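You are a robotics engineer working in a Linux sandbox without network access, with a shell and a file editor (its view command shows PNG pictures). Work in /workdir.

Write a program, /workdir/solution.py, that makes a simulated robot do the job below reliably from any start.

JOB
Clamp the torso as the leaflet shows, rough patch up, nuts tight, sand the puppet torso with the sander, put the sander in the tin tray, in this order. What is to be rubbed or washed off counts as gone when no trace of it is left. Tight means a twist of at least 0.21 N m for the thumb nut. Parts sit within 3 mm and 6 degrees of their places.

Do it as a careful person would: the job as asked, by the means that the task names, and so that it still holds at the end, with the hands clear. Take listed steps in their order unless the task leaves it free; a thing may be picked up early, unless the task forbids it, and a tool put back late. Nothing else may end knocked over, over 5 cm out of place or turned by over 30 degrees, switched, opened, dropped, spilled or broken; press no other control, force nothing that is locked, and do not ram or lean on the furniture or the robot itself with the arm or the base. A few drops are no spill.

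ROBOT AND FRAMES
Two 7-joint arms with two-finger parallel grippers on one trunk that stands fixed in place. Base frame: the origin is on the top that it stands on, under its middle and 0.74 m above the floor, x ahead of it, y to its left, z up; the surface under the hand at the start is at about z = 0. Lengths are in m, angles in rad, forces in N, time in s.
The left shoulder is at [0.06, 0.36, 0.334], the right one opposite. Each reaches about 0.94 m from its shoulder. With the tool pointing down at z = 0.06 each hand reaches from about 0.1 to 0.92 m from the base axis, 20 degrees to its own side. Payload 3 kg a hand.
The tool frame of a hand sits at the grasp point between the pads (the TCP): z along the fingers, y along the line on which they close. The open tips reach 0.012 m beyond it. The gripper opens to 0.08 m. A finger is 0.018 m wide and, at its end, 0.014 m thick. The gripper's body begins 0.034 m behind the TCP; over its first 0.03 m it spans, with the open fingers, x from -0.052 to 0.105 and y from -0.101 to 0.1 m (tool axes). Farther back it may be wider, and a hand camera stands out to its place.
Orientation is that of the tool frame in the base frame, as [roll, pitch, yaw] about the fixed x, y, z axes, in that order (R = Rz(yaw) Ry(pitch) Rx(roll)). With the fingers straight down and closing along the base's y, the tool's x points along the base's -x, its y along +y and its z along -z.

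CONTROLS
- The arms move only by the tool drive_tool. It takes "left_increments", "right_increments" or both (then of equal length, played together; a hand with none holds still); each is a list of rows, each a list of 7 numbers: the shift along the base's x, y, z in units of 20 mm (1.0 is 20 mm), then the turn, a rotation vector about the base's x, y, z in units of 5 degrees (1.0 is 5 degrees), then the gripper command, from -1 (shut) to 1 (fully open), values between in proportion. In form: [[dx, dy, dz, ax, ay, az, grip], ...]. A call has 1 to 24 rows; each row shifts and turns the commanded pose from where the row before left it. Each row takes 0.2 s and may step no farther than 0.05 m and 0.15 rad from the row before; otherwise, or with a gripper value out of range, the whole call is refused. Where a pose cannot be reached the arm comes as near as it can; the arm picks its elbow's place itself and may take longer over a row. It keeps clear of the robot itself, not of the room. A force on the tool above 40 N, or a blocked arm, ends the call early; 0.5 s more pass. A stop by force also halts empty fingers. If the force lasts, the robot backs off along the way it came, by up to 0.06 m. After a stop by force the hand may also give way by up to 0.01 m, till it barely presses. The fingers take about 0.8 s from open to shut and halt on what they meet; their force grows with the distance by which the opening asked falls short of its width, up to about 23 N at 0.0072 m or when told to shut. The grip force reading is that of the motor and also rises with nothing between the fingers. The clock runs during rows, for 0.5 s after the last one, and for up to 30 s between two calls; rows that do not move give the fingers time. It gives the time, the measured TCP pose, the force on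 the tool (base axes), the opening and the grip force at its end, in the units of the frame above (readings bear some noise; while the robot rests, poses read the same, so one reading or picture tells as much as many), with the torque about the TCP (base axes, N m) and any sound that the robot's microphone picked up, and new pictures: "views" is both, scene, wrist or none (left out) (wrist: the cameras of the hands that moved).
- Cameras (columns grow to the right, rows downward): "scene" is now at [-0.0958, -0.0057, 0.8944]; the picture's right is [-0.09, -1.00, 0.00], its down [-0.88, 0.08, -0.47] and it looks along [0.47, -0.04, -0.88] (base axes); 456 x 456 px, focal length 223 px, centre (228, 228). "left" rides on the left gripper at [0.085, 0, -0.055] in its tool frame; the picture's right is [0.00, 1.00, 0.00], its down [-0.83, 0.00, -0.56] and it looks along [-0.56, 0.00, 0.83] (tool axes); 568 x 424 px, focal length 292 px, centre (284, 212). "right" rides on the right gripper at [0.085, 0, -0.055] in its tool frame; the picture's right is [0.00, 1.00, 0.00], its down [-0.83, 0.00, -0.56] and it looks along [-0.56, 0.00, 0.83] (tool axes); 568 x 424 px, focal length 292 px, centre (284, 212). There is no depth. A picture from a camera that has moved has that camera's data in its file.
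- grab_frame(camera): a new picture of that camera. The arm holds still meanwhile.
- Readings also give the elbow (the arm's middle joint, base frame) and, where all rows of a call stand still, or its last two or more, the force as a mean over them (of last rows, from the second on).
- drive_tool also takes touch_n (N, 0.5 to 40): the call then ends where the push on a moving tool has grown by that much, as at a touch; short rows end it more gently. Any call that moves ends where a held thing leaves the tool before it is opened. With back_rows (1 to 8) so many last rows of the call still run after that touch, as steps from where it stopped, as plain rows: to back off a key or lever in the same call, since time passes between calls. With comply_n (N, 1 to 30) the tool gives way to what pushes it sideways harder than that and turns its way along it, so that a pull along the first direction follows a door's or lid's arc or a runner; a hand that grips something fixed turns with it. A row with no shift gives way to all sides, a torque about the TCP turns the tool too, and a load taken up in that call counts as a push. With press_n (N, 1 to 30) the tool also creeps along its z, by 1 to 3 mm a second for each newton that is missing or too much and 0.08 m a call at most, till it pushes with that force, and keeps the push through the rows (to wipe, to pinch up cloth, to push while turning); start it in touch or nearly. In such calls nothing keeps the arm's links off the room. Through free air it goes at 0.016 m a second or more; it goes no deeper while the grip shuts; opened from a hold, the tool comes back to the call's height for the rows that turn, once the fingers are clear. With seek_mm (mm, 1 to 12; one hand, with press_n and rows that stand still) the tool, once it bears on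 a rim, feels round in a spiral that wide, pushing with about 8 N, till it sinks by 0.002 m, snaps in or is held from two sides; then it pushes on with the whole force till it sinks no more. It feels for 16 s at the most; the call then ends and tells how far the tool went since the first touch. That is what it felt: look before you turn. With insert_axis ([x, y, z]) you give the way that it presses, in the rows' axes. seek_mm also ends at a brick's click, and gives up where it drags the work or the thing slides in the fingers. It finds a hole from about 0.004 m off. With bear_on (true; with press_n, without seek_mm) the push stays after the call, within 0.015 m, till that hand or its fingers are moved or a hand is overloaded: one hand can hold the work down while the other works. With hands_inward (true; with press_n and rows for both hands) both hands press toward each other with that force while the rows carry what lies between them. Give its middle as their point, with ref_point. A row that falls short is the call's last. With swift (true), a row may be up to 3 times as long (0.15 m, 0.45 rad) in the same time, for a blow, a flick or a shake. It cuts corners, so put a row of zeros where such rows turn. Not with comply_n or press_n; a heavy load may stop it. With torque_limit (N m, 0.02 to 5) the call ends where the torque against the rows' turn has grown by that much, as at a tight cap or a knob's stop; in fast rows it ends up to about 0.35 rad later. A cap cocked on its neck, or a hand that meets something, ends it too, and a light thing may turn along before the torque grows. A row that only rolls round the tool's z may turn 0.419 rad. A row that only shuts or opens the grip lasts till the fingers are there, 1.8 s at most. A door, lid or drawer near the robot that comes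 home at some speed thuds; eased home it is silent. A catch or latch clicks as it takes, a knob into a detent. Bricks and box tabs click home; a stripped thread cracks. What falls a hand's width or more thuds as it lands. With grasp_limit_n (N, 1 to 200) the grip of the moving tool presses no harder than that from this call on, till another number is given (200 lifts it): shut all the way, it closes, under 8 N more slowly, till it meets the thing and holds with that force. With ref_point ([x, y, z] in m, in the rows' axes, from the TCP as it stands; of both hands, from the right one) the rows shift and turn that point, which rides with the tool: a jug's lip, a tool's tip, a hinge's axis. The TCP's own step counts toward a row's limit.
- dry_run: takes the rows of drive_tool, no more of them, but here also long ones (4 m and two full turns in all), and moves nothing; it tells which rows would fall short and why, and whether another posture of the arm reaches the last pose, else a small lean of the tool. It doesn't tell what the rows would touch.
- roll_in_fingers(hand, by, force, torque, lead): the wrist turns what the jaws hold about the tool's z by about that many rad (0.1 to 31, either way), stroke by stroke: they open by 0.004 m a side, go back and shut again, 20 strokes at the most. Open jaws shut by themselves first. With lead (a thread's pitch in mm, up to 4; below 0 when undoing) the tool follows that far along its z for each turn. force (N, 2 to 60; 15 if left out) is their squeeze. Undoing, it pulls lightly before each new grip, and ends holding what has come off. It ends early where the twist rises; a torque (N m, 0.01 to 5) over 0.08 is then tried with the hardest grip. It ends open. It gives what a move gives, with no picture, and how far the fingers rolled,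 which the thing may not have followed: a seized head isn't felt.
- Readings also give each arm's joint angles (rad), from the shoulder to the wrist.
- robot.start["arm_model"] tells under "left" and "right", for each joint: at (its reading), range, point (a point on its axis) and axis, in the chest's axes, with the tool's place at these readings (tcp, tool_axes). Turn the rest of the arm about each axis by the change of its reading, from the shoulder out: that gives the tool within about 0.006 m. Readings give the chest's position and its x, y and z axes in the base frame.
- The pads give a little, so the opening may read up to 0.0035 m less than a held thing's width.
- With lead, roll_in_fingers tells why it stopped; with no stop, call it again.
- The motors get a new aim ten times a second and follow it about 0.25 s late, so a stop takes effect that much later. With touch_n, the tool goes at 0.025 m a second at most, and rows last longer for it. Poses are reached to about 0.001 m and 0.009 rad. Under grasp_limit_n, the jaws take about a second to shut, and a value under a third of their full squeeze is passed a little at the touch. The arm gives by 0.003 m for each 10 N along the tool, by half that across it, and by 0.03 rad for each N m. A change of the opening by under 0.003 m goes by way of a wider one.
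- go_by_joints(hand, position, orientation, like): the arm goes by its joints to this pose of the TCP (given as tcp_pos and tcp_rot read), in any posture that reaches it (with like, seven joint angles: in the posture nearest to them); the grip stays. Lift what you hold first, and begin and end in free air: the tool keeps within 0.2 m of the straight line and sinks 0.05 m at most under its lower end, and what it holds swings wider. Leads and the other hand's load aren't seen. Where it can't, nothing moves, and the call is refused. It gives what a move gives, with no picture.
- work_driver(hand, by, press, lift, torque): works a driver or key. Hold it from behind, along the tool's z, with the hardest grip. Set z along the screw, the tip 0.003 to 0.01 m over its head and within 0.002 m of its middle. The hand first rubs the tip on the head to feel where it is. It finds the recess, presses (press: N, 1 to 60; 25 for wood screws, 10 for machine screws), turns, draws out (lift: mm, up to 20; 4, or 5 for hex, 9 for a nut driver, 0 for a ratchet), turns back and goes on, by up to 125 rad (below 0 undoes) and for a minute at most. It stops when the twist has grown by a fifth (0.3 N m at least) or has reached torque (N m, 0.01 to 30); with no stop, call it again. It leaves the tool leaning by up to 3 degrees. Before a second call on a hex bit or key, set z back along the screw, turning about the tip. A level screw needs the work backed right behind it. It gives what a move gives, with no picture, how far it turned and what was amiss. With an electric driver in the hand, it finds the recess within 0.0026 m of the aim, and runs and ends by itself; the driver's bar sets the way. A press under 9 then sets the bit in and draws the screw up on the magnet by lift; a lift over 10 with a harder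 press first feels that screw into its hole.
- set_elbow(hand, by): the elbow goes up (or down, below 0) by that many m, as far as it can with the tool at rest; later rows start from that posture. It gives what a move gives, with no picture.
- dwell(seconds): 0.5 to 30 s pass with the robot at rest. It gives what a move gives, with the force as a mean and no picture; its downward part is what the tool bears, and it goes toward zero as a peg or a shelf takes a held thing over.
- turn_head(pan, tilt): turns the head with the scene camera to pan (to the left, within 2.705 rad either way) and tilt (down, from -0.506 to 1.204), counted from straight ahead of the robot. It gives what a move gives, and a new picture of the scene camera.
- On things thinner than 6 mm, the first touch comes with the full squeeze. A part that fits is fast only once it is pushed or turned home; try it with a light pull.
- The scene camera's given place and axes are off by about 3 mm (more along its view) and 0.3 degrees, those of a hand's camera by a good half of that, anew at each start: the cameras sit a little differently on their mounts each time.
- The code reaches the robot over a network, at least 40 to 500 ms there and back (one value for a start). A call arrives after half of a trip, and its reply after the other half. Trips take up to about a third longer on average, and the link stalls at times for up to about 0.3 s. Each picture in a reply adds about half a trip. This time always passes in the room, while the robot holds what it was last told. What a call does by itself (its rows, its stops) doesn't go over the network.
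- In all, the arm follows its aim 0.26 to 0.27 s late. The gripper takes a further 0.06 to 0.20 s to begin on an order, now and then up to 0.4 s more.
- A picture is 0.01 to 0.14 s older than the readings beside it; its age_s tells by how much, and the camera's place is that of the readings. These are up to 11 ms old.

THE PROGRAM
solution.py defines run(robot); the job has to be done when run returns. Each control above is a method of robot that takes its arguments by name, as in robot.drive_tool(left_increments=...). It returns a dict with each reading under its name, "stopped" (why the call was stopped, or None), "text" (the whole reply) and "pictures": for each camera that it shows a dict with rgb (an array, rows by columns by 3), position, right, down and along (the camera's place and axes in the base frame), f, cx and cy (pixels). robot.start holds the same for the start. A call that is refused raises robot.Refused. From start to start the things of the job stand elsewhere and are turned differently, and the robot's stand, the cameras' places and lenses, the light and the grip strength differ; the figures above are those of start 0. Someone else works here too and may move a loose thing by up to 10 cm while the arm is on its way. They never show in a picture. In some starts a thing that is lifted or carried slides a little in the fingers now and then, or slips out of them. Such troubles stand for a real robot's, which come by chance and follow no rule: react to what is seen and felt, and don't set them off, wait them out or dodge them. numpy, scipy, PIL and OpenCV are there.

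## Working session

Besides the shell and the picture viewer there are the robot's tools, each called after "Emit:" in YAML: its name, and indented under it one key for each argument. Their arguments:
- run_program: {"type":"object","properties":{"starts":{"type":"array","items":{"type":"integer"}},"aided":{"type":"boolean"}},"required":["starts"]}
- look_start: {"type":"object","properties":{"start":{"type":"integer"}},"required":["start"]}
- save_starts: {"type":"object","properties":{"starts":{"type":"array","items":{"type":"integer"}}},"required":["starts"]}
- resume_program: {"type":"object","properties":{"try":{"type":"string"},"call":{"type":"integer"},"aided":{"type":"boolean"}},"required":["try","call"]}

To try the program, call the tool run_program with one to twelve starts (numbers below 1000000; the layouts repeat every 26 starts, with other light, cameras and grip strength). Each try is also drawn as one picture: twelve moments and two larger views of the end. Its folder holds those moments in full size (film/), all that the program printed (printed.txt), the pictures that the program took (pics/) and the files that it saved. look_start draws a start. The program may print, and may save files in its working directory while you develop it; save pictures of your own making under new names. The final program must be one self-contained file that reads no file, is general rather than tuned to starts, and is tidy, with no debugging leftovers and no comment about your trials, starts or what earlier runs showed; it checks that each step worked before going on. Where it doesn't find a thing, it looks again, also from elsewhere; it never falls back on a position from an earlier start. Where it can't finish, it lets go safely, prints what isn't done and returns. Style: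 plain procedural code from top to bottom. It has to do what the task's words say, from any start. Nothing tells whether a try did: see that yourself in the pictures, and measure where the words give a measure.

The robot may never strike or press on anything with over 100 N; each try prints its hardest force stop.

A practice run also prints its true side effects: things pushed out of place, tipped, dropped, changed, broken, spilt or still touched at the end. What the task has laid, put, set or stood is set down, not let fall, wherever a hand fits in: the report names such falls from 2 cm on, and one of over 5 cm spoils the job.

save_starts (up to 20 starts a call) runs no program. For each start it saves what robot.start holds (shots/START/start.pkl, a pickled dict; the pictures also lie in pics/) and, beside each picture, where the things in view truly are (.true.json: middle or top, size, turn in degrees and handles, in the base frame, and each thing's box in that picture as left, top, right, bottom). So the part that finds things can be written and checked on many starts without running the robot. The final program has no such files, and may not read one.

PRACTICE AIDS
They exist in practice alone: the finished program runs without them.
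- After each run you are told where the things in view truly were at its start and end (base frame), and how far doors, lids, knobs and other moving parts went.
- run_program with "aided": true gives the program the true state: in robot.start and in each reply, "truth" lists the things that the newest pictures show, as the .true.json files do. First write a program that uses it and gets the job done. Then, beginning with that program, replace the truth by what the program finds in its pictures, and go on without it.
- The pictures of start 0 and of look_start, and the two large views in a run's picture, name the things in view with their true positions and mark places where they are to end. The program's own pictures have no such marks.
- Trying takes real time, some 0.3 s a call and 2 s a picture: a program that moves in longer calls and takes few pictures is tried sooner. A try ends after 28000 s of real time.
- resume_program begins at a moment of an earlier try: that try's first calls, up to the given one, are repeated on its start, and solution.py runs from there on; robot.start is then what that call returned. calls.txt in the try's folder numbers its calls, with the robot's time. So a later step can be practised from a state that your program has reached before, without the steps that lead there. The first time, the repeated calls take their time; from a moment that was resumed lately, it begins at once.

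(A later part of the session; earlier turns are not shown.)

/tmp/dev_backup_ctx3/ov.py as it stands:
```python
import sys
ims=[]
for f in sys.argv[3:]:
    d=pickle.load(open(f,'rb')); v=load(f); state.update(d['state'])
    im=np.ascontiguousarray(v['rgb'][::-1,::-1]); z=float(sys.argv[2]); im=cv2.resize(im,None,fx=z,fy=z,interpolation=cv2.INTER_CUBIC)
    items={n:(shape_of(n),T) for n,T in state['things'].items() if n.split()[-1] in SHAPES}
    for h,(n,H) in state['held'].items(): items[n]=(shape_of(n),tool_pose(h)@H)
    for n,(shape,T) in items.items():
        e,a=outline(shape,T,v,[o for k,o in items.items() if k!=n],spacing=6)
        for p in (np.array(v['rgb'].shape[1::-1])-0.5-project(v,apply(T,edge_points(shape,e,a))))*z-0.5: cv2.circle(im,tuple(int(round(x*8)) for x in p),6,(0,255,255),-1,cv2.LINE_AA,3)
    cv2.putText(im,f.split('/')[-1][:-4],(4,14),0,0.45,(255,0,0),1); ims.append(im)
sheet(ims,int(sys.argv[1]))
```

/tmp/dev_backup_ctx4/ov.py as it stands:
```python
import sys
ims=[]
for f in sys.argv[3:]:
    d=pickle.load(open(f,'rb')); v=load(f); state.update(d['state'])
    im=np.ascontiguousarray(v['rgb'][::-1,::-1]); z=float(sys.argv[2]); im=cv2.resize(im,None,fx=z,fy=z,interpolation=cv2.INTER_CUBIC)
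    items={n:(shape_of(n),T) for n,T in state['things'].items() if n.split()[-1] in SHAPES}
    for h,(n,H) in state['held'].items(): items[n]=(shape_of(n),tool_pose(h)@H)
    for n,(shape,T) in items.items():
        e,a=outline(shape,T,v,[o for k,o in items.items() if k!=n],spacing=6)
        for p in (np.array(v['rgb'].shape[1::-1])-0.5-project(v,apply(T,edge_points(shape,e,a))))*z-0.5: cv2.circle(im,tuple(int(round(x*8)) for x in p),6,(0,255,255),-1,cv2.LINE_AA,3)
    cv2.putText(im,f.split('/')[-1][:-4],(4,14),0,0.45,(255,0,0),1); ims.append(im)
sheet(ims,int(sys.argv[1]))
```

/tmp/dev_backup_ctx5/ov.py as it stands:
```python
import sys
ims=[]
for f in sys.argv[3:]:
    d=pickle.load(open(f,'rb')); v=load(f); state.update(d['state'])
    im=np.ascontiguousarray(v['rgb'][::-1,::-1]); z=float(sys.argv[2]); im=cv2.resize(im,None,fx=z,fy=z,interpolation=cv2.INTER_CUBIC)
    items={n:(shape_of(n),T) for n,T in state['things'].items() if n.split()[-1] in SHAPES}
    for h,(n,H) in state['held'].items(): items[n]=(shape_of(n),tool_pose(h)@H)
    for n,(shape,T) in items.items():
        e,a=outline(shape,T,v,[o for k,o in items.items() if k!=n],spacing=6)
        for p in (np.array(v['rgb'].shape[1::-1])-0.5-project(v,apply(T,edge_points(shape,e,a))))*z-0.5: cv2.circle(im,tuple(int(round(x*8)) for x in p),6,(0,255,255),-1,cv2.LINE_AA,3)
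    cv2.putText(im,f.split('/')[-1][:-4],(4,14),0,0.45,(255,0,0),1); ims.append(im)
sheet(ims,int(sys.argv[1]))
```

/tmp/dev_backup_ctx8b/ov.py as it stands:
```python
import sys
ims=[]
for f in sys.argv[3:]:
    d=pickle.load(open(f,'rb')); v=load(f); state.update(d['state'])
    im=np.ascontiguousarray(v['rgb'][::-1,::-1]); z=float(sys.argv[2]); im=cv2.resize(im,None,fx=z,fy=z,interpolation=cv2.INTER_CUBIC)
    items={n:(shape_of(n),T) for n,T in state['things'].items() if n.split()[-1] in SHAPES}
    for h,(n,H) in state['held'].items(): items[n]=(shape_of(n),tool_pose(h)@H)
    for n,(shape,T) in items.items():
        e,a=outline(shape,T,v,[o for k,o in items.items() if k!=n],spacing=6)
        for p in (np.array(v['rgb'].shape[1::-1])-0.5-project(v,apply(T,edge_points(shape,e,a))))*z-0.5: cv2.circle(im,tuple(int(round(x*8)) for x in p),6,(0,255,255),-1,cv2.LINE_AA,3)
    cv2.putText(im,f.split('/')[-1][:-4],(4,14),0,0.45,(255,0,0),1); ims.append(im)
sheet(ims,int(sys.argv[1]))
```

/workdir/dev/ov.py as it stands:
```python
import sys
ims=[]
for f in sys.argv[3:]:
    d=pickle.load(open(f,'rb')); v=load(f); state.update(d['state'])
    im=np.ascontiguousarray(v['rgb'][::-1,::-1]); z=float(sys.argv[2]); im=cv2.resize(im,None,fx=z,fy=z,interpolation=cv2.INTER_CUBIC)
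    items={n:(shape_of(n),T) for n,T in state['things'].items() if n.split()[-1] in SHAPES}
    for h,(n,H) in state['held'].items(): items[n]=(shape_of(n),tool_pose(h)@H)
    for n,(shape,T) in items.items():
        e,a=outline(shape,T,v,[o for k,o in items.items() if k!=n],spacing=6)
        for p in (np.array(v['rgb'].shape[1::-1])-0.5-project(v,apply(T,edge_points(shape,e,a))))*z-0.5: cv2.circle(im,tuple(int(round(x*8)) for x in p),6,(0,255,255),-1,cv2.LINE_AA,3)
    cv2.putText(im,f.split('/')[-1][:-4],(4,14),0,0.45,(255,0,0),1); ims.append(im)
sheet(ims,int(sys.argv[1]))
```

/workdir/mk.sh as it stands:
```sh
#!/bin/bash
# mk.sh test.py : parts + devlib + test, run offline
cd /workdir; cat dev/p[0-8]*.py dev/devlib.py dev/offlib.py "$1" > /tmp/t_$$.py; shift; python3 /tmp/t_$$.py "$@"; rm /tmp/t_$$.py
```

```bash
cd /workdir && grep "search tray" runs/072_start94/log.txt | cut -c1-150; grep -h "search tray.*err" runs/0[567]*/log.txt | cut -c1-150 | awk '{print $4, $0}' | sort -n | cut -c6-140 | head -30; ./mk.sh dev/ov.py 3 0.95 runs/072_start94/v00{1,3}.pkl runs/072_start94/v0{73,83,88,90}.pkl
```

```text
[15] search tray 0.95 [ 265.  -474.8    0. ] r[  0.    0.  -16.6] 
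[534] search tray 0.68 [ 271.5 -465.1    0. ] r[  0.    0.  -16.3] err [ 5.5 14.9 -0. ] yaw -16/-16.0 tilt 0/0
[566] search tray 0.7 [ 272.  -463.9    0. ] r[  0.    0.  -16.6] err [ 6.  16.1 -0. ] yaw -17/-16.0 tilt 0/0
[601] search tray 0.66 [ 271.9 -464.2    0. ] r[  0.    0.  163.6] err [ 5.9 15.8  0. ] yaw 164/-16.0 tilt 0/0
[634] search tray 0.61 [ 266.7 -482.1    0. ] r[  0.    0.  163.7] err [ 0.7 -2.1  0. ] yaw 164/-16.0 tilt 0/0
[634] search tray 0.61 [ 266.7 -482.1    0. ] r[  0.    0.  163.7] err [ 0.7 -2.1  0. ] yaw 164/-16.0 tilt 0/0
[525] search tray 0.62 [ 268.5 -481.2    0. ] r[  0.    0.  163.3] err [ 2.5 -1.2 -0. ] yaw 163/-16.0 tilt 0/0
[601] search tray 0.66 [ 271.9 -464.2    0. ] r[  0.    0.  163.6] err [ 5.9 15.8  0. ] yaw 164/-16.0 tilt 0/0
[534] search tray 0.68 [ 271.5 -465.1    0. ] r[  0.    0.  -16.3] err [ 5.5 14.9 -0. ] yaw -16/-16.0 tilt 0/0
[642] search tray 0.69 [ 411.9 -570.4    0. ] r[ 0.   0.  93.5] err [ 1.9 -0.4  0. ] yaw 93/-86.0 tilt 0/0
566] search tray 0.7 [ 272.  -463.9    0. ] r[  0.    0.  -16.6] err [ 6.  16.1 -0. ] yaw -17/-16.0 tilt 0/0
590] search tray 0.7 [ 335.9 -503.1    0. ] r[ 0.   0.  -2.1] err [ 0.9 -0.1 -0. ] yaw -2/177.0 tilt 0/0
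[502] search tray 0.72 [ 549.2 -392.7    0. ] r[  0.   0. 110.] err [ 0.2 -2.7  0. ] yaw 110/-70.0 tilt 0/0
[517] search tray 0.72 [ 433.3 -359.5    0. ] r[  -0.    -0.  -121.2] err [-2.7 -2.5 -0. ] yaw -121/-121.0 tilt 0/0
[586] search tray 0.73 [ 504.9 -411.8    0. ] r[ 0.   0.  49.8] err [ 0.9  3.2 -0. ] yaw 50/-130.0 tilt 0/0
[448] search tray 0.74 [ 419.1 -409.     0. ] r[  -0.    -0.  -137.4] err [-0.9  0.   0. ] yaw -137/-138.0 tilt 0/0
[452] search tray 0.75 [ 343.9 -333.1    0. ] r[  0.    0.  -52.3] err [ 6.9 -4.1 -0. ] yaw -52/-52.0 tilt 0/0
[520] search tray 0.75 [ 433.7 -359.4    0. ] r[ 0.   0.  58.8] err [-2.3 -2.4  0. ] yaw 59/-121.0 tilt 0/0
[587] search tray 0.76 [ 422.8 -373.1    0. ] r[  0.    0.  -85.4] err [-0.2 -1.1  0. ] yaw -85/-85.0 tilt 0/0
[612] search tray 0.76 [ 569.2 -303.3    0. ] r[  0.    0.  105.7] err [-1.8  1.7 -0. ] yaw 106/-75.0 tilt 0/0
[631] search tray 0.76 [ 268.5 -483.8    0. ] r[  0.    0.  163.5] err [ 2.5 -3.8 -0. ] yaw 163/-16.0 tilt 0/0
[487] search tray 0.77 [ 512.2 -414.9    0. ] r[  0.    0.  -80.1] err [ 0.2 -2.9  0. ] yaw -80/100.0 tilt 0/0
[494] search tray 0.77 [ 346.8 -299.9    0. ] r[  -0.    -0.  -130.9] err [-0.2  3.1  0. ] yaw -131/-131.0 tilt 0/0
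[545] search tray 0.77 [ 505.7 -410.6    0. ] r[  -0.    -0.  -130.1] err [ 0.7  3.4 -0. ] yaw -130/-130.0 tilt 0/0
[548] search tray 0.77 [ 581.3 -296.2    0. ] r[  0.    0.  100.5] err [-0.7 -1.2  0. ] yaw 101/-80.0 tilt 0/0
[625] search tray 0.77 [ 309.7 -417.4    0. ] r[  0.    0.  120.3] err [-0.3 -1.4  0. ] yaw 120/-60.0 tilt 0/0
[530] search tray 0.78 [ 548.7 -290.4    0. ] r[  0.    0.  -67.2] err [ 0.7 -2.4 -0. ] yaw -67/-68.0 tilt 0/0
[579] search tray 0.78 [ 582.7 -292.4    0. ] r[  0.    0.  -79.7] err [0.7 2.6 0. ] yaw -80/-80.0 tilt 0/0
[590] search tray 0.78 [ 382.7 -409.6    0. ] r[  0.    0.  -67.3] err [-3.3 -3.6  0. ] yaw -67/-67.0 tilt 0/0
[597] search tray 0.78 [ 581.7 -294.     0. ] r[  0.    0.  -79.7] err [-0.3  1.   0. ] yaw -80/-80.0 tilt 0/0
[442] search tray 0.79 [ 437.2 -346.4    0. ] r[  -0.    -0.  -120.4] err [-2.8 -1.4  0. ] yaw -120/-120.0 tilt 0/0
[570] search tray 0.79 [ 467.1 -305.6    0. ] r[ 0.   0.  92.7] err [2.1 1.4 0. ] yaw 93/-87.0 tilt 0/0
513] search tray 0.8 [ 569.7 -305.4    0. ] r[  0.    0.  -74.3] err [-1.3 -0.4  0. ] yaw -74/-75.0 tilt 0/0
543] search tray 0.8 [ 410.9 -570.4    0. ] r[ 0.   0.  92.7] err [ 0.9 -0.4 -0. ] yaw 93/-86.0 tilt 0/0
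616] search tray 0.8 [ 434.7 -359.4    0. ] r[  -0.    -0.  -121.1] err [-1.3 -2.4  0. ] yaw -121/-121.0 tilt 0/0
```

View /workdir/v/a.png

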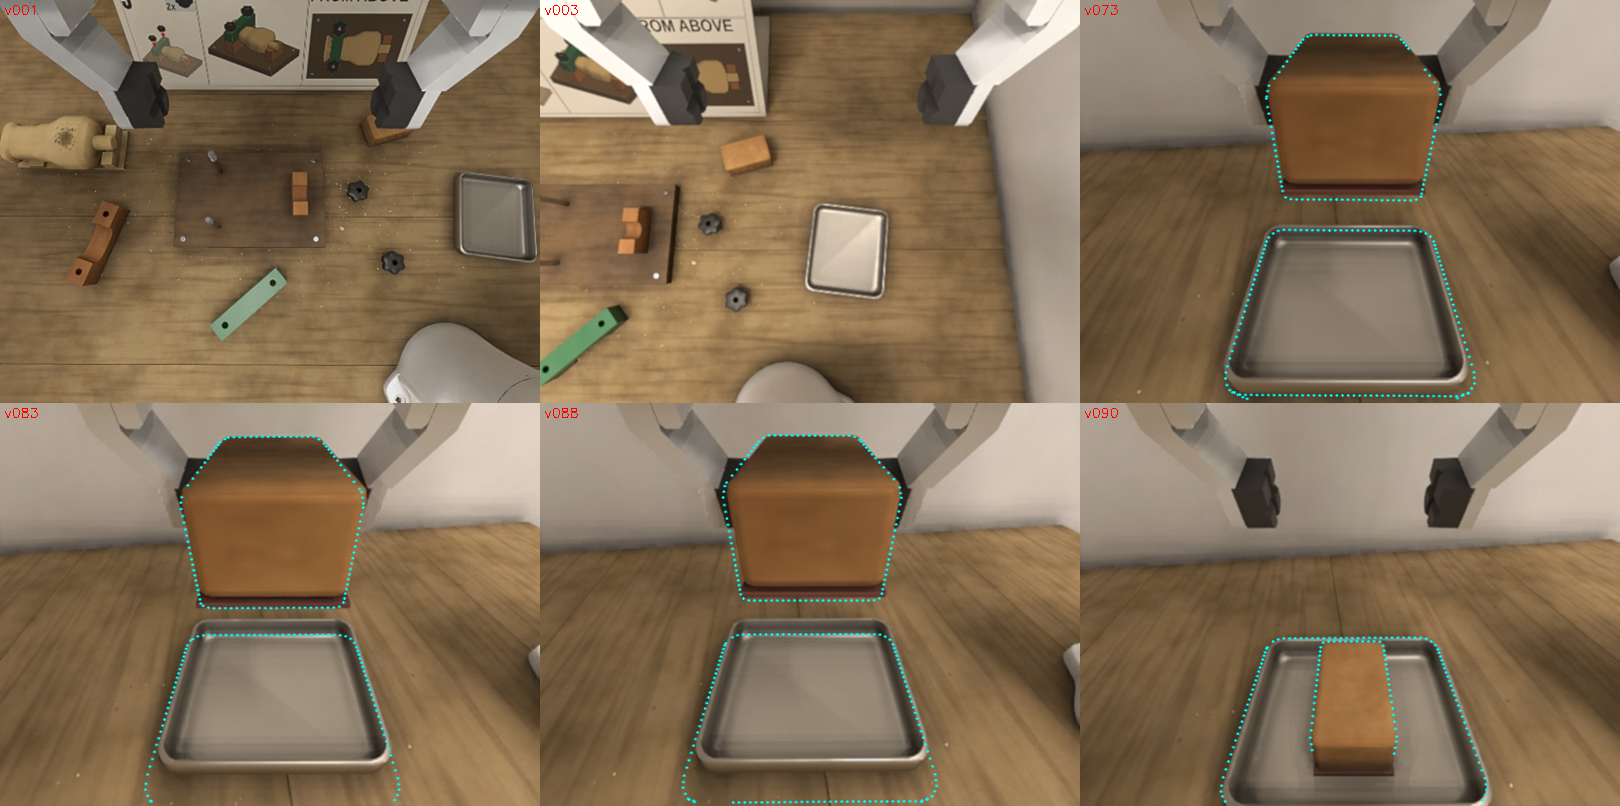

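```bash
cd /workdir && ls && wc -l dev/p[0-9]*.py && cat build.sh mk.sh && grep -n "tray" dev/p[0-9]*.py
```

```text
__pycache__
build.sh
dev
dev_old
mk.sh
montage.py
pics
runs
shots
solution.py
start0
summ.sh
v
   68 dev/p00_head.py
  142 dev/p10_kin.py
  191 dev/p20_move.py
  207 dev/p30_fit.py
   87 dev/p40_shapes.py
  238 dev/p45_see.py
  140 dev/p50_grasp.py
  140 dev/p60_look.py
  247 dev/p70_handle.py
  316 dev/p80_job.py
 1776 total
#!/bin/bash
cd /workdir; if [ "$1" = final ]; then cat dev/p[0-9]*.py > solution.py; else cat dev/p[0-9]*.py dev/log.py "$@" > solution.py; fi; python3 -m py_compile solution.py && wc -l solution.py
#!/bin/bash
# mk.sh test.py : parts + devlib + test, run offline
cd /workdir; cat dev/p[0-8]*.py dev/devlib.py dev/offlib.py "$1" > /tmp/t_$$.py; shift; python3 /tmp/t_$$.py "$@"; rm /tmp/t_$$.py
dev/p00_head.py:1:"""Clamp the puppet torso in its jig, sand its rough patch and put the sander in the tin tray."""
dev/p20_move.py:92:    astray = np.linalg.norm(tcp[:, None] - np.linspace(tcp[0], tcp[-1], 20), axis=-1).min(1).max()
dev/p20_move.py:95:            and astray < 0.18 and tcp[:, 2].min() > min(tcp[0, 2], tcp[-1, 2]) - 0.04)
dev/p40_shapes.py:31:    tray=solid([rounded(0, 118, 103, 9), rounded(18, 123, 108, 10.5)]),
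dev/p40_shapes.py:36:SYMMETRY = dict(cradle=2, bar=2, torso=1, nut=6, sander=2, tray=2)
dev/p45_see.py:7:             bar=(-0.65, -0.02, 0.33, 0.3), nut=(-0.14, -0.27, 0.13, 0.15), tray=(-0.14, -0.26, 0.1, 0.12),
dev/p45_see.py:146:    beneath = ('jig', 'tray', 'rest') if name in state['disturbed'] else {'torso': ['rest'], 'rest': ['torso']}.get(name, ())
dev/p80_job.py:210:def tray_goals():
dev/p80_job.py:211:    return [state['things']['tray'] @ flat_pose(0, 0, 0.004, yaw) for yaw in np.arange(12) * np.pi / 6]
dev/p80_job.py:216:    hand = take(robot, 'sander', working_grasps('sander'), sanding_goals(), tray_goals())
dev/p80_job.py:237:    if 'tray' not in state['things']:
dev/p80_job.py:238:        find(robot, ['tray'])
dev/p80_job.py:241:        if rate_goals(hand, name, [inverse(in_hand)], tray_goals())[0] > 8:
dev/p80_job.py:242:            set_aside(robot, hand, grasps, [tray_goals()])
dev/p80_job.py:243:    hand = next(iter(state['held'])) if state['held'] else take(robot, 'sander', grasps, tray_goals())
dev/p80_job.py:245:        goal = carry(robot, hand, tray_goals())
dev/p80_job.py:248:        tray, share = fit(SHAPES['tray'], state['things']['tray'], [view], FLAT, others=others_than('tray'))
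dev/p80_job.py:249:        if share > SEEN and is_near(tray, state['things']['tray'], 0.008, 0.1):
dev/p80_job.py:250:            state['things']['tray'] = tray
dev/p80_job.py:252:        if look_again('tray', view):
dev/p80_job.py:254:        if 'tray' not in state['things']:
dev/p80_job.py:255:            find(robot, ['tray'])
dev/p80_job.py:257:        raise Setback('the tray is not found under the sander')
dev/p80_job.py:258:    set_down(robot, hand, min(tray_goals(), key=lambda T: gap_between(T, goal)[1]))
dev/p80_job.py:260:        raise Setback('the sander is not seen in the tray')
dev/p80_job.py:266:    find(robot, ['jig', 'cradle', 'bar', 'sander', 'tray', 'torso', 'rest', 'first nut', 'second nut'])
dev/p80_job.py:283:         ('put the sander in the tray', put_sander_away),
dev/p80_job.py:316:    print('The torso is clamped and sanded, and the sander is in the tray.')
```

```bash
cd /workdir && cat dev/p00_head.py dev/p30_fit.py dev/p40_shapes.py
```

```text
"""Clamp the puppet torso in its jig, sand its rough patch and put the sander in the tin tray."""
import cv2
import numpy as np
from scipy import ndimage
from scipy.sparse.csgraph import shortest_path
from scipy.spatial.distance import cdist
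from scipy.spatial.transform import Rotation

HANDS = ('left', 'right')
UP = np.array([0.0, 0.0, 1.0])
state = {}


class Setback(Exception):
    """Something went wrong with a step."""


# ---------------------------------------------------------------- poses (4 x 4 matrices)

def pose(position=(0, 0, 0), turn=(0, 0, 0)):
    T = np.eye(4)
    T[:3, :3] = Rotation.from_rotvec(turn).as_matrix()
    T[:3, 3] = position
    return T


def flat_pose(x, y, z, yaw):
    return pose((x, y, z), (0, 0, yaw))


def inverse(T):
    return np.linalg.inv(T)


def apply(T, points):
    """The points moved by a pose, or by each of a stack of poses."""
    return np.asarray(points) @ np.swapaxes(T[..., :3, :3], -1, -2) + (T[:3, 3] if T.ndim == 2 else T[:, None, :3, 3])


def raised(T, height):
    return pose((0, 0, height)) @ T


def backed(tool, height):
    """The tool drawn back along its own axis till it is that much higher."""
    return tool @ pose((0, 0, height / min(tool[2, 2], -0.6)))


def yaw_of(T):
    return np.arctan2(T[1, 0], T[0, 0])


def turn_of(T):
    return Rotation.from_matrix(T[:3, :3]).as_rotvec()


def gap_between(A, B):
    """Distance and angle between two poses."""
    return np.linalg.norm(A[:3, 3] - B[:3, 3]), np.linalg.norm(turn_of(inverse(A) @ B))


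def unit(v):
    return v / np.maximum(np.linalg.norm(v, axis=-1, keepdims=True), 1e-12)


def tool_down(position, yaw, lean=0.0):
    """Fingers down, the hand camera facing along yaw; a lean turns the camera further down."""
    return flat_pose(*position, yaw) @ pose(turn=(0, np.pi + lean, 0))


# ---------------------------------------------------------------- shapes, and fitting them to the edges in pictures

def solid(*lofts):
    """A triangle mesh of lofts. A loft is a stack of rings with equally many points each, closed at both ends."""
    vertices, faces = [], []
    for rings in lofts:
        rings = np.asarray(rings, float)
        count, size = rings.shape[:2]
        index = sum(map(len, vertices)) + np.arange(count * size).reshape(count, size)
        caps = np.repeat(index[-1, -1] + np.array([[1], [2]]), size, 1)
        a = np.vstack([caps[:1], index, caps[1:]])
        b = np.roll(a, -1, 1)
        triangles = np.vstack([np.stack([a[1:-1], b[1:-1], b[2:]], -1).reshape(-1, 3)[:-size],
                               np.stack([a[:-2], b[1:-1], a[1:-1]], -1).reshape(-1, 3)[:size],
                               np.stack([a[1:-1], b[2:], a[2:]], -1).reshape(-1, 3)[:-size],
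                               np.stack([a[-2], b[-2], a[-1]], -1)])
        vertices.append(np.vstack([rings.reshape(-1, 3), rings[[0, -1]].mean(1)]))
        corners = np.vstack(vertices)[triangles]
        faces.append(triangles if np.linalg.det(corners - corners.mean((0, 1))).sum() > 0 else triangles[:, ::-1])
    vertices, faces = np.vstack(vertices) / 1000, np.vstack(faces)
    corners = vertices[faces]
    normals = unit(np.cross(corners[:, 1] - corners[:, 0], corners[:, 2] - corners[:, 0]))
    sides = np.sort(np.stack([faces, np.roll(faces, -1, 1)], -1).reshape(-1, 2), axis=1)
    order = np.lexsort(sides.T)
    edges, beside = sides[order[::2]], (order // 3).reshape(-1, 2)
    sharp = (normals[beside[:, 0]] * normals[beside[:, 1]]).sum(1) < 0.55
    boxes = np.array([[np.min(rings, (0, 1)), np.max(rings, (0, 1))] for rings in lofts]) / 1000
    return dict(vertices=vertices, faces=faces, normals=normals, edges=edges, beside=beside, sharp=sharp, boxes=boxes)


def ring(z, radius, x=0.0, y=0.0, count=16):
    angle = np.arange(count) * 2 * np.pi / count
    return np.stack([x + radius * np.cos(angle), y + radius * np.sin(angle), np.full(count, z)], 1)


def rounded(z, length, width, corner):
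    angle = (np.arange(4)[:, None] + np.linspace(0, 1, 4)).ravel() * np.pi / 2
    signs = np.repeat([[1, 1], [-1, 1], [-1, -1], [1, -1]], 4, 0)
    outline = signs * [length / 2 - corner, width / 2 - corner] + corner * np.stack([np.cos(angle), np.sin(angle)], 1)
    return np.c_[outline, np.full(16, z)]


def beam(x, width, stations):
    """A block along y; at each station (y, bottom, top) its cross-section is a rectangle."""
    return [[(x - width / 2, y, bottom), (x + width / 2, y, bottom), (x + width / 2, y, top), (x - width / 2, y, top)]
            for y, bottom, top in stations]


def notch(half_length, half_width, rim, depth, power=2.0):
    """Stations (y, level) along a face with a rounded notch in its middle."""
    across = np.sin(np.linspace(-1.35, 1.35, 13)) / np.sin(1.35)
    sink = (1 - np.abs(0.97 * across) ** power) ** (1 / power)
    level = rim + depth * (sink - sink[0]) / (1 - sink[0])
    return [(-half_length, rim), *zip(half_width * across, level), (half_length, rim)]


def oval(x, half_width, half_height, power=2.0, z=0.0):
    angle = (np.arange(28) + 0.5) * 2 * np.pi / 28
    c, s = np.cos(angle), np.sin(angle)
    radius = (np.abs(c) ** power + np.abs(s) ** power) ** (-1 / power)
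    return np.stack([np.full(28, x), half_width * radius * c, z + half_height * radius * s], 1)


def make_view(reading, camera):
    """A picture with what is needed to relate it to the room."""
    picture = reading['pictures'][camera]
    given = pose(picture['position'])
    given[:3, :3] = Rotation.from_matrix(np.stack([picture['right'], picture['down'], picture['along']], 1)).as_matrix()
    view = dict(camera=camera, rgb=picture['rgb'], given=given, f=picture['f'], centre=np.array([picture['cx'], picture['cy']]) - 0.5,
                tones=cv2.GaussianBlur(np.log(picture['rgb'].astype(np.float32) + 25), (0, 0), 0.6),
                postures={hand: joints(hand) for hand in HANDS})
    if camera in HANDS:
        view.update(tool=tool_pose(camera), gap=finger_gap(camera))
    return view


def shrunk(view, factor):
    tones = cv2.resize(view['tones'], None, fx=1 / factor, fy=1 / factor, interpolation=cv2.INTER_AREA)
    return {**view, 'tones': tones, 'f': view['f'] / factor, 'centre': (view['centre'] + 0.5) / factor - 0.5}


def camera_pose(view):
    return view['given'] @ state['camera_error'][view['camera']]


def project(view, points, camera=None):
    local = apply(inverse(camera_pose(view) if camera is None else camera), points)
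    return view['centre'] + view['f'] * local[..., :2] / np.maximum(local[..., 2:], 1e-3)


def point_at_height(view, pixels, z):
    camera = camera_pose(view)
    offsets = (np.asarray(pixels) - view['centre']) / view['f']
    rays = np.concatenate([offsets, np.ones(offsets.shape[:-1] + (1,))], -1) @ camera[:3, :3].T
    return camera[:3, 3] + rays * (z - camera[2, 3]) / np.minimum(rays[..., 2:], -1e-3)


def sample(image, pixels):
    grid = np.asarray(pixels, np.float32)
    values = cv2.remap(image, grid.reshape(len(grid), -1, 2), None, cv2.INTER_LINEAR, borderMode=cv2.BORDER_REPLICATE)
    return values.reshape(grid.shape[:-1] + image.shape[2:])


def hidden_by(shape, eye, points):
    """Which points the shape hides from the eye (all in the shape's frame)."""
    corners = shape['vertices'][shape['faces']] - eye
    corners = corners[(corners[:, 0] * shape['normals']).sum(1) < -1e-5]
    corners = corners[np.abs(np.linalg.det(corners)) > 1e-14]
    weights = ((points - eye) @ np.linalg.inv(corners).transpose(1, 0, 2).reshape(3, -1)).reshape(len(points), -1, 3)
    return ((weights.min(2) > 0) & (weights.sum(2) > 1.008)).any(1)


def in_sight(view, points, others=()):
    """Which points lie in the picture, hidden neither by the hand nor by the others, given as (shape, pose)."""
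    pixels, eye = project(view, points), camera_pose(view)[:3, 3]
    seen = ((pixels > 3) & (pixels < np.array(view['tones'].shape[1::-1]) - 4)).all(1)
    if 'tool' in view:
        halves = [(FINGER, view['tool'] @ pose(turn=(0, 0, side)) @ pose((0, view['gap'] / 2, 0))) for side in (0, np.pi)]
        others = [*others, *halves, (PALM, view['tool'])]
    for shape, T in others:
        if seen.any():
            seen[seen] = ~hidden_by(shape, apply(inverse(T), eye), apply(inverse(T), points[seen]))
    return seen


def outline(shape, T, view, others=(), spacing=4.0):
    """Points on the edges that the view should show: edge numbers and places along them."""
    eye = apply(inverse(T), camera_pose(view)[:3, 3])
    facing = ((eye - shape['vertices'][shape['faces'][:, 0]]) * shape['normals']).sum(1)[shape['beside']] > 0
    chosen = np.flatnonzero((facing[:, 0] != facing[:, 1]) | (shape['sharp'] & facing[:, 0]))
    ends = project(view, apply(T, shape['vertices']))[shape['edges'][chosen]]
    run = np.r_[0, np.cumsum(np.minimum(np.linalg.norm(ends[:, 1] - ends[:, 0], axis=1), 600))]
    marks = np.arange(spacing / 2, run[-1], max(spacing, run[-1] / 600))
    which = np.searchsorted(run, marks) - 1
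    edge, along = chosen[which], (marks - run[which]) / (run[which + 1] - run[which])
    points = edge_points(shape, edge, along)
    seen = in_sight(view, apply(T, points), others)
    if seen.any():
        seen[seen] = ~hidden_by(shape, eye, points[seen])
    return edge[seen], along[seen]


def edge_points(shape, edge, along):
    ends = shape['vertices'][shape['edges'][edge]]
    return ends[:, 0] + along[:, None] * (ends[:, 1] - ends[:, 0])


def match_edges(shape, T, view, edge, along, reach):
    """Looks across each outline point for the picture's edge: its pixel, the normal and how clear it is."""
    pixels = project(view, apply(T, edge_points(shape, edge, along)))
    tangent = unit(project(view, apply(T, edge_points(shape, edge, along + 0.01))) - pixels)
    normal = tangent[:, ::-1] * [1, -1]
    steps = np.arange(-reach - 1, reach + 1.01, 0.5)
    grid = pixels[:, None, None] + steps[:, None, None] * normal[:, None, None] + np.array([[-1.2], [0], [1.2]]) * tangent[:, None, None]
    profile = sample(view['tones'], grid).mean(2)
    slope = profile[:, 2:] - profile[:, :-2]
    grey = slope.mean(2, keepdims=True)
    strength = np.sqrt(grey[..., 0] ** 2 + 4 * ((slope - grey) ** 2).sum(2))
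    middle = strength[:, 1:-1]
    peaks = (middle >= strength[:, :-2]) & (middle > strength[:, 2:])
    best = (peaks * np.sqrt(middle) * np.exp(-0.5 * (steps[2:-2] / reach) ** 2)).argmax(1)
    rows = np.arange(len(best))
    left, top, right = (strength[rows, best + k] for k in range(3))
    offset = steps[2:-2][best] + 0.25 * (left - right) / np.minimum(left - 2 * top + right, -1e-6)
    clarity = np.clip((top - 0.015) / 0.05, 0, 1) * peaks[rows, best]
    return pixels + np.clip(offset, -reach - 1, reach + 1)[:, None] * normal, normal, clarity


def fit(shape, T, views, freedom, reaches=(8, 5, 3, 2, 1.5), others=(), camera_freedom=None):
    """Moves the shape till its edges lie on those in the views. Returns its pose and the share of edges found.

    freedom is the spread allowed for the three shifts and three turns in the shape's own axes. With camera_freedom
    the error in the camera's given pose is fitted as well.
    """
    camera = views[0]['camera']
    spread = np.r_[freedom, np.zeros(6) if camera_freedom is None else camera_freedom]
    start, error = T, state['camera_error'][camera]
    x, share = np.zeros(12), 0.0

    def misses(x, matches):
        placed, shift = start @ pose(*(x * spread)[:6].reshape(2, 3)), pose(*(x * spread)[6:].reshape(2, 3))
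        return np.concatenate([((project(view, apply(placed, points), view['given'] @ error @ shift if view['camera'] == camera else None)
                                 - pixels) * normal).sum(1) for view, points, pixels, normal, _ in matches])

    for reach in reaches:
        matches = []
        for view in views:
            edge, along = outline(shape, T, view, others)
            if len(edge):
                matches.append((view, edge_points(shape, edge, along), *match_edges(shape, T, view, edge, along, reach)))
        if sum(len(match[1]) for match in matches) < 12:
            return T, 0.0
        clarity = np.concatenate([match[4] for match in matches])
        miss = misses(x, matches)
        J = np.stack([(misses(x + 1e-3 * step, matches) - miss) / 1e-3 if free else 0 * miss
                      for step, free in zip(np.eye(12), spread)], 1)
        step = np.zeros(12)
        for _ in range(6):
            weight = clarity / (1 + ((miss + J @ step) / (0.35 * reach)) ** 2) ** 2
            step = np.linalg.solve(J.T @ (J * weight[:, None]) + np.eye(12), -J.T @ (weight * miss) - x)
        x = x + step
        share = np.mean((np.abs(miss + J @ step) < 1.0) * np.minimum(1, 2 * clarity))
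        T = start @ pose(*(x * spread)[:6].reshape(2, 3))
        state['camera_error'][camera] = error @ pose(*(x * spread)[6:].reshape(2, 3))
    return T, share


# ---------------------------------------------------------------- the things of the job (shapes in mm)

def star(z, radius, lobes=0.0):
    angle = np.arange(36) * np.pi / 18
    reach = radius + lobes * np.cos(6 * angle)
    return np.stack([reach * np.cos(angle), reach * np.sin(angle), np.full(36, z)], 1)


def holes(z):
    return [[ring(z, 4.55, 0, y), ring(z + 0.05, 4.55, 0, y)] for y in (-42, 42)]


FINGER = solid([[(-11.5, y0, z), (11.5, y0, z), (11.5, y1, z), (-11.5, y1, z)]
                for z, y0, y1 in [(-45, 0, 30), (-13, 0, 21), (13, 0, 16)]])
PALM = solid(beam(0, 50, [(-100, -80, -34), (100, -80, -34)]))
TORSO_STATIONS = [(-78, 29), (-76.5, 30), (-70, 30), (-65.3, 25), (-34, 25), (-30, 27.6), (-14, 29), (3, 37.4), (8.5, 39),
                  (38.5, 39), (47.5, 33), (52.5, 18)]
SHAPES = dict(
    jig=solid(beam(0, 220, [(-72, 0, 18), (72, 0, 18)]),
              beam(71.3, 20, [(y, 18, z) for y, z in notch(30, 11.7, 51.5, -11.5)]),
              *[[ring(18, 3.8, -45, y), ring(90.7, 3.8, -45, y), ring(92, 3.2, -45, y)] for y in (-42, 42)],
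              *[[ring(18, 4, x, y, 10), ring(19.3, 4, x, y, 10)] for x in (-96, 96) for y in (-60, 60)]),
    cradle=solid(beam(0, 26, [(y, 0, z) for y, z in notch(58, 25.6, 34, -15.3, 5.3)]), *holes(34)),
    bar=solid(beam(0, 26, [(y, z, 26) for y, z in notch(58, 26.7, 0, 14.8, 3.9)]), *holes(26)),
    torso=solid([oval(x, half, 0.6 * half, 3) for x, half in TORSO_STATIONS], [oval(52, 11, 11), oval(78, 11, 11)]),
    nut=solid([star(0.3, 8.8), star(4.8, 8.8), star(5.7, 14.1, 1.47), star(6.7, 15.1, 1.47), star(14.3, 15.1, 1.47),
               star(15.8, 14.4, 1.47), star(16.5, 12.8, 1.47), star(17, 6)], *[[ring(z, 4.1), ring(z + 0.05, 4.1)] for z in (0, 17)]),
    sander=solid([rounded(0, 41.2, 69, 3.5), rounded(27.5, 41.2, 68.4, 3.5), rounded(30, 39.5, 66.7, 3), rounded(31.5, 34, 61, 2)]),
    tray=solid([rounded(0, 118, 103, 9), rounded(18, 123, 108, 10.5)]),
    rest=solid(beam(0, 166, [(-32, 0, 7), (32, 0, 7)]), beam(-49, 23.5, [(-32, 7, 14.5), (32, 7, 14.5)]),
               beam(67, 15.7, [(y, 7, z) for y, z in notch(30, 12, 27, -9, 20)])),
    leaflet=solid([[(x, y, z) for y, z in ((0, 0), (150, 265), (190, 0))] for x in (-210, 210)]))

SYMMETRY = dict(cradle=2, bar=2, torso=1, nut=6, sander=2, tray=2)
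# The ways in which a part may lie, as turns from upright (degrees). With each go the holds on it from above:
# their headings (degrees), the width between the fingers and the range of places over the part's middle (mm).
LIES = dict(
    cradle=[((0, 0, 0), (90, -90), 26, (0, 0, 20), (0, 46, 24)),
            ((0, 180, 0), (90, -90), 26, (0, 30, 18), (0, 48, 26)),
            ((0, -90, 0), (90, -90), 34, (0, 36, 16), (0, 50, 23))],
    bar=[((0, 0, 0), (90, -90), 26, (0, 0, 17), (0, 46, 23)),
         ((0, 180, 0), (90, -90), 26, (0, 34, 16), (0, 48, 22)),
         ((0, -90, 0), (90, -90), 26, (0, 36, 16), (0, 50, 23))],
    sander=[((0, 0, 0), (90, -90), 42, (0, 0, 18), (0, 22, 26)),
            ((0, 180, 0), (90, -90), 42, (0, 8, 18), (0, 26, 28)),
            ((0, -90, 0), (90, -90), 31, (0, 8, 24), (0, 28, 38)),
            ((90, 0, 0), (0, 180), 31, (0, 0, 54), (0, 0, 66))],
    torso=[((0, 0, 0), (0, 180), 58, (-52, 0, 26), (-23, 0, 30)),
           ((180, 0, 0), (0, 180), 52, (-60, 0, 22), (-42, 0, 30)),
           ((90, 0, 0), (0, 180), 46, (20, 0, 49), (36, 0, 56))],
    nut=[((0, 0, 0), range(0, 360, 60), 30, (0, 0, 14), (0, 0, 18)),
         ((0, 180, 0), range(30, 360, 60), 30, (0, 0, 14), (0, 0, 17)),
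         ((0, -90, 0), (90, -90), 17, (0, 0, 18), (0, 0, 28))])


def kind_of(name):
    return name.split()[-1]


def shape_of(name):
    return SHAPES[kind_of(name)]


def lying(name, turn=(0, 0, 0)):
    """The pose of the thing turned by so many degrees, on the bench with its middle over the origin."""
    turned = pose(turn=np.radians(turn))
    points = apply(turned, shape_of(name)['vertices'])
    return pose(-np.r_[(points.min(0) + points.max(0))[:2] / 2, points[:, 2].min()]) @ turned


def lie_of(name, T):
    """The entry of LIES that comes nearest to the pose."""
    return max(LIES[kind_of(name)], key=lambda lie: lying(name, lie[0])[2, :3] @ T[2, :3])


def moved(shape, T):
    return {**shape, 'vertices': apply(T, shape['vertices']), 'normals': shape['normals'] @ T[:3, :3].T}


def load_points(hand):
    """Points of what the hand holds, in the tool's frame."""
    if hand not in state['held']:
        return np.zeros((0, 3))
    name, in_hand = state['held'][hand]
    return apply(in_hand, shape_of(name)['vertices'])
```

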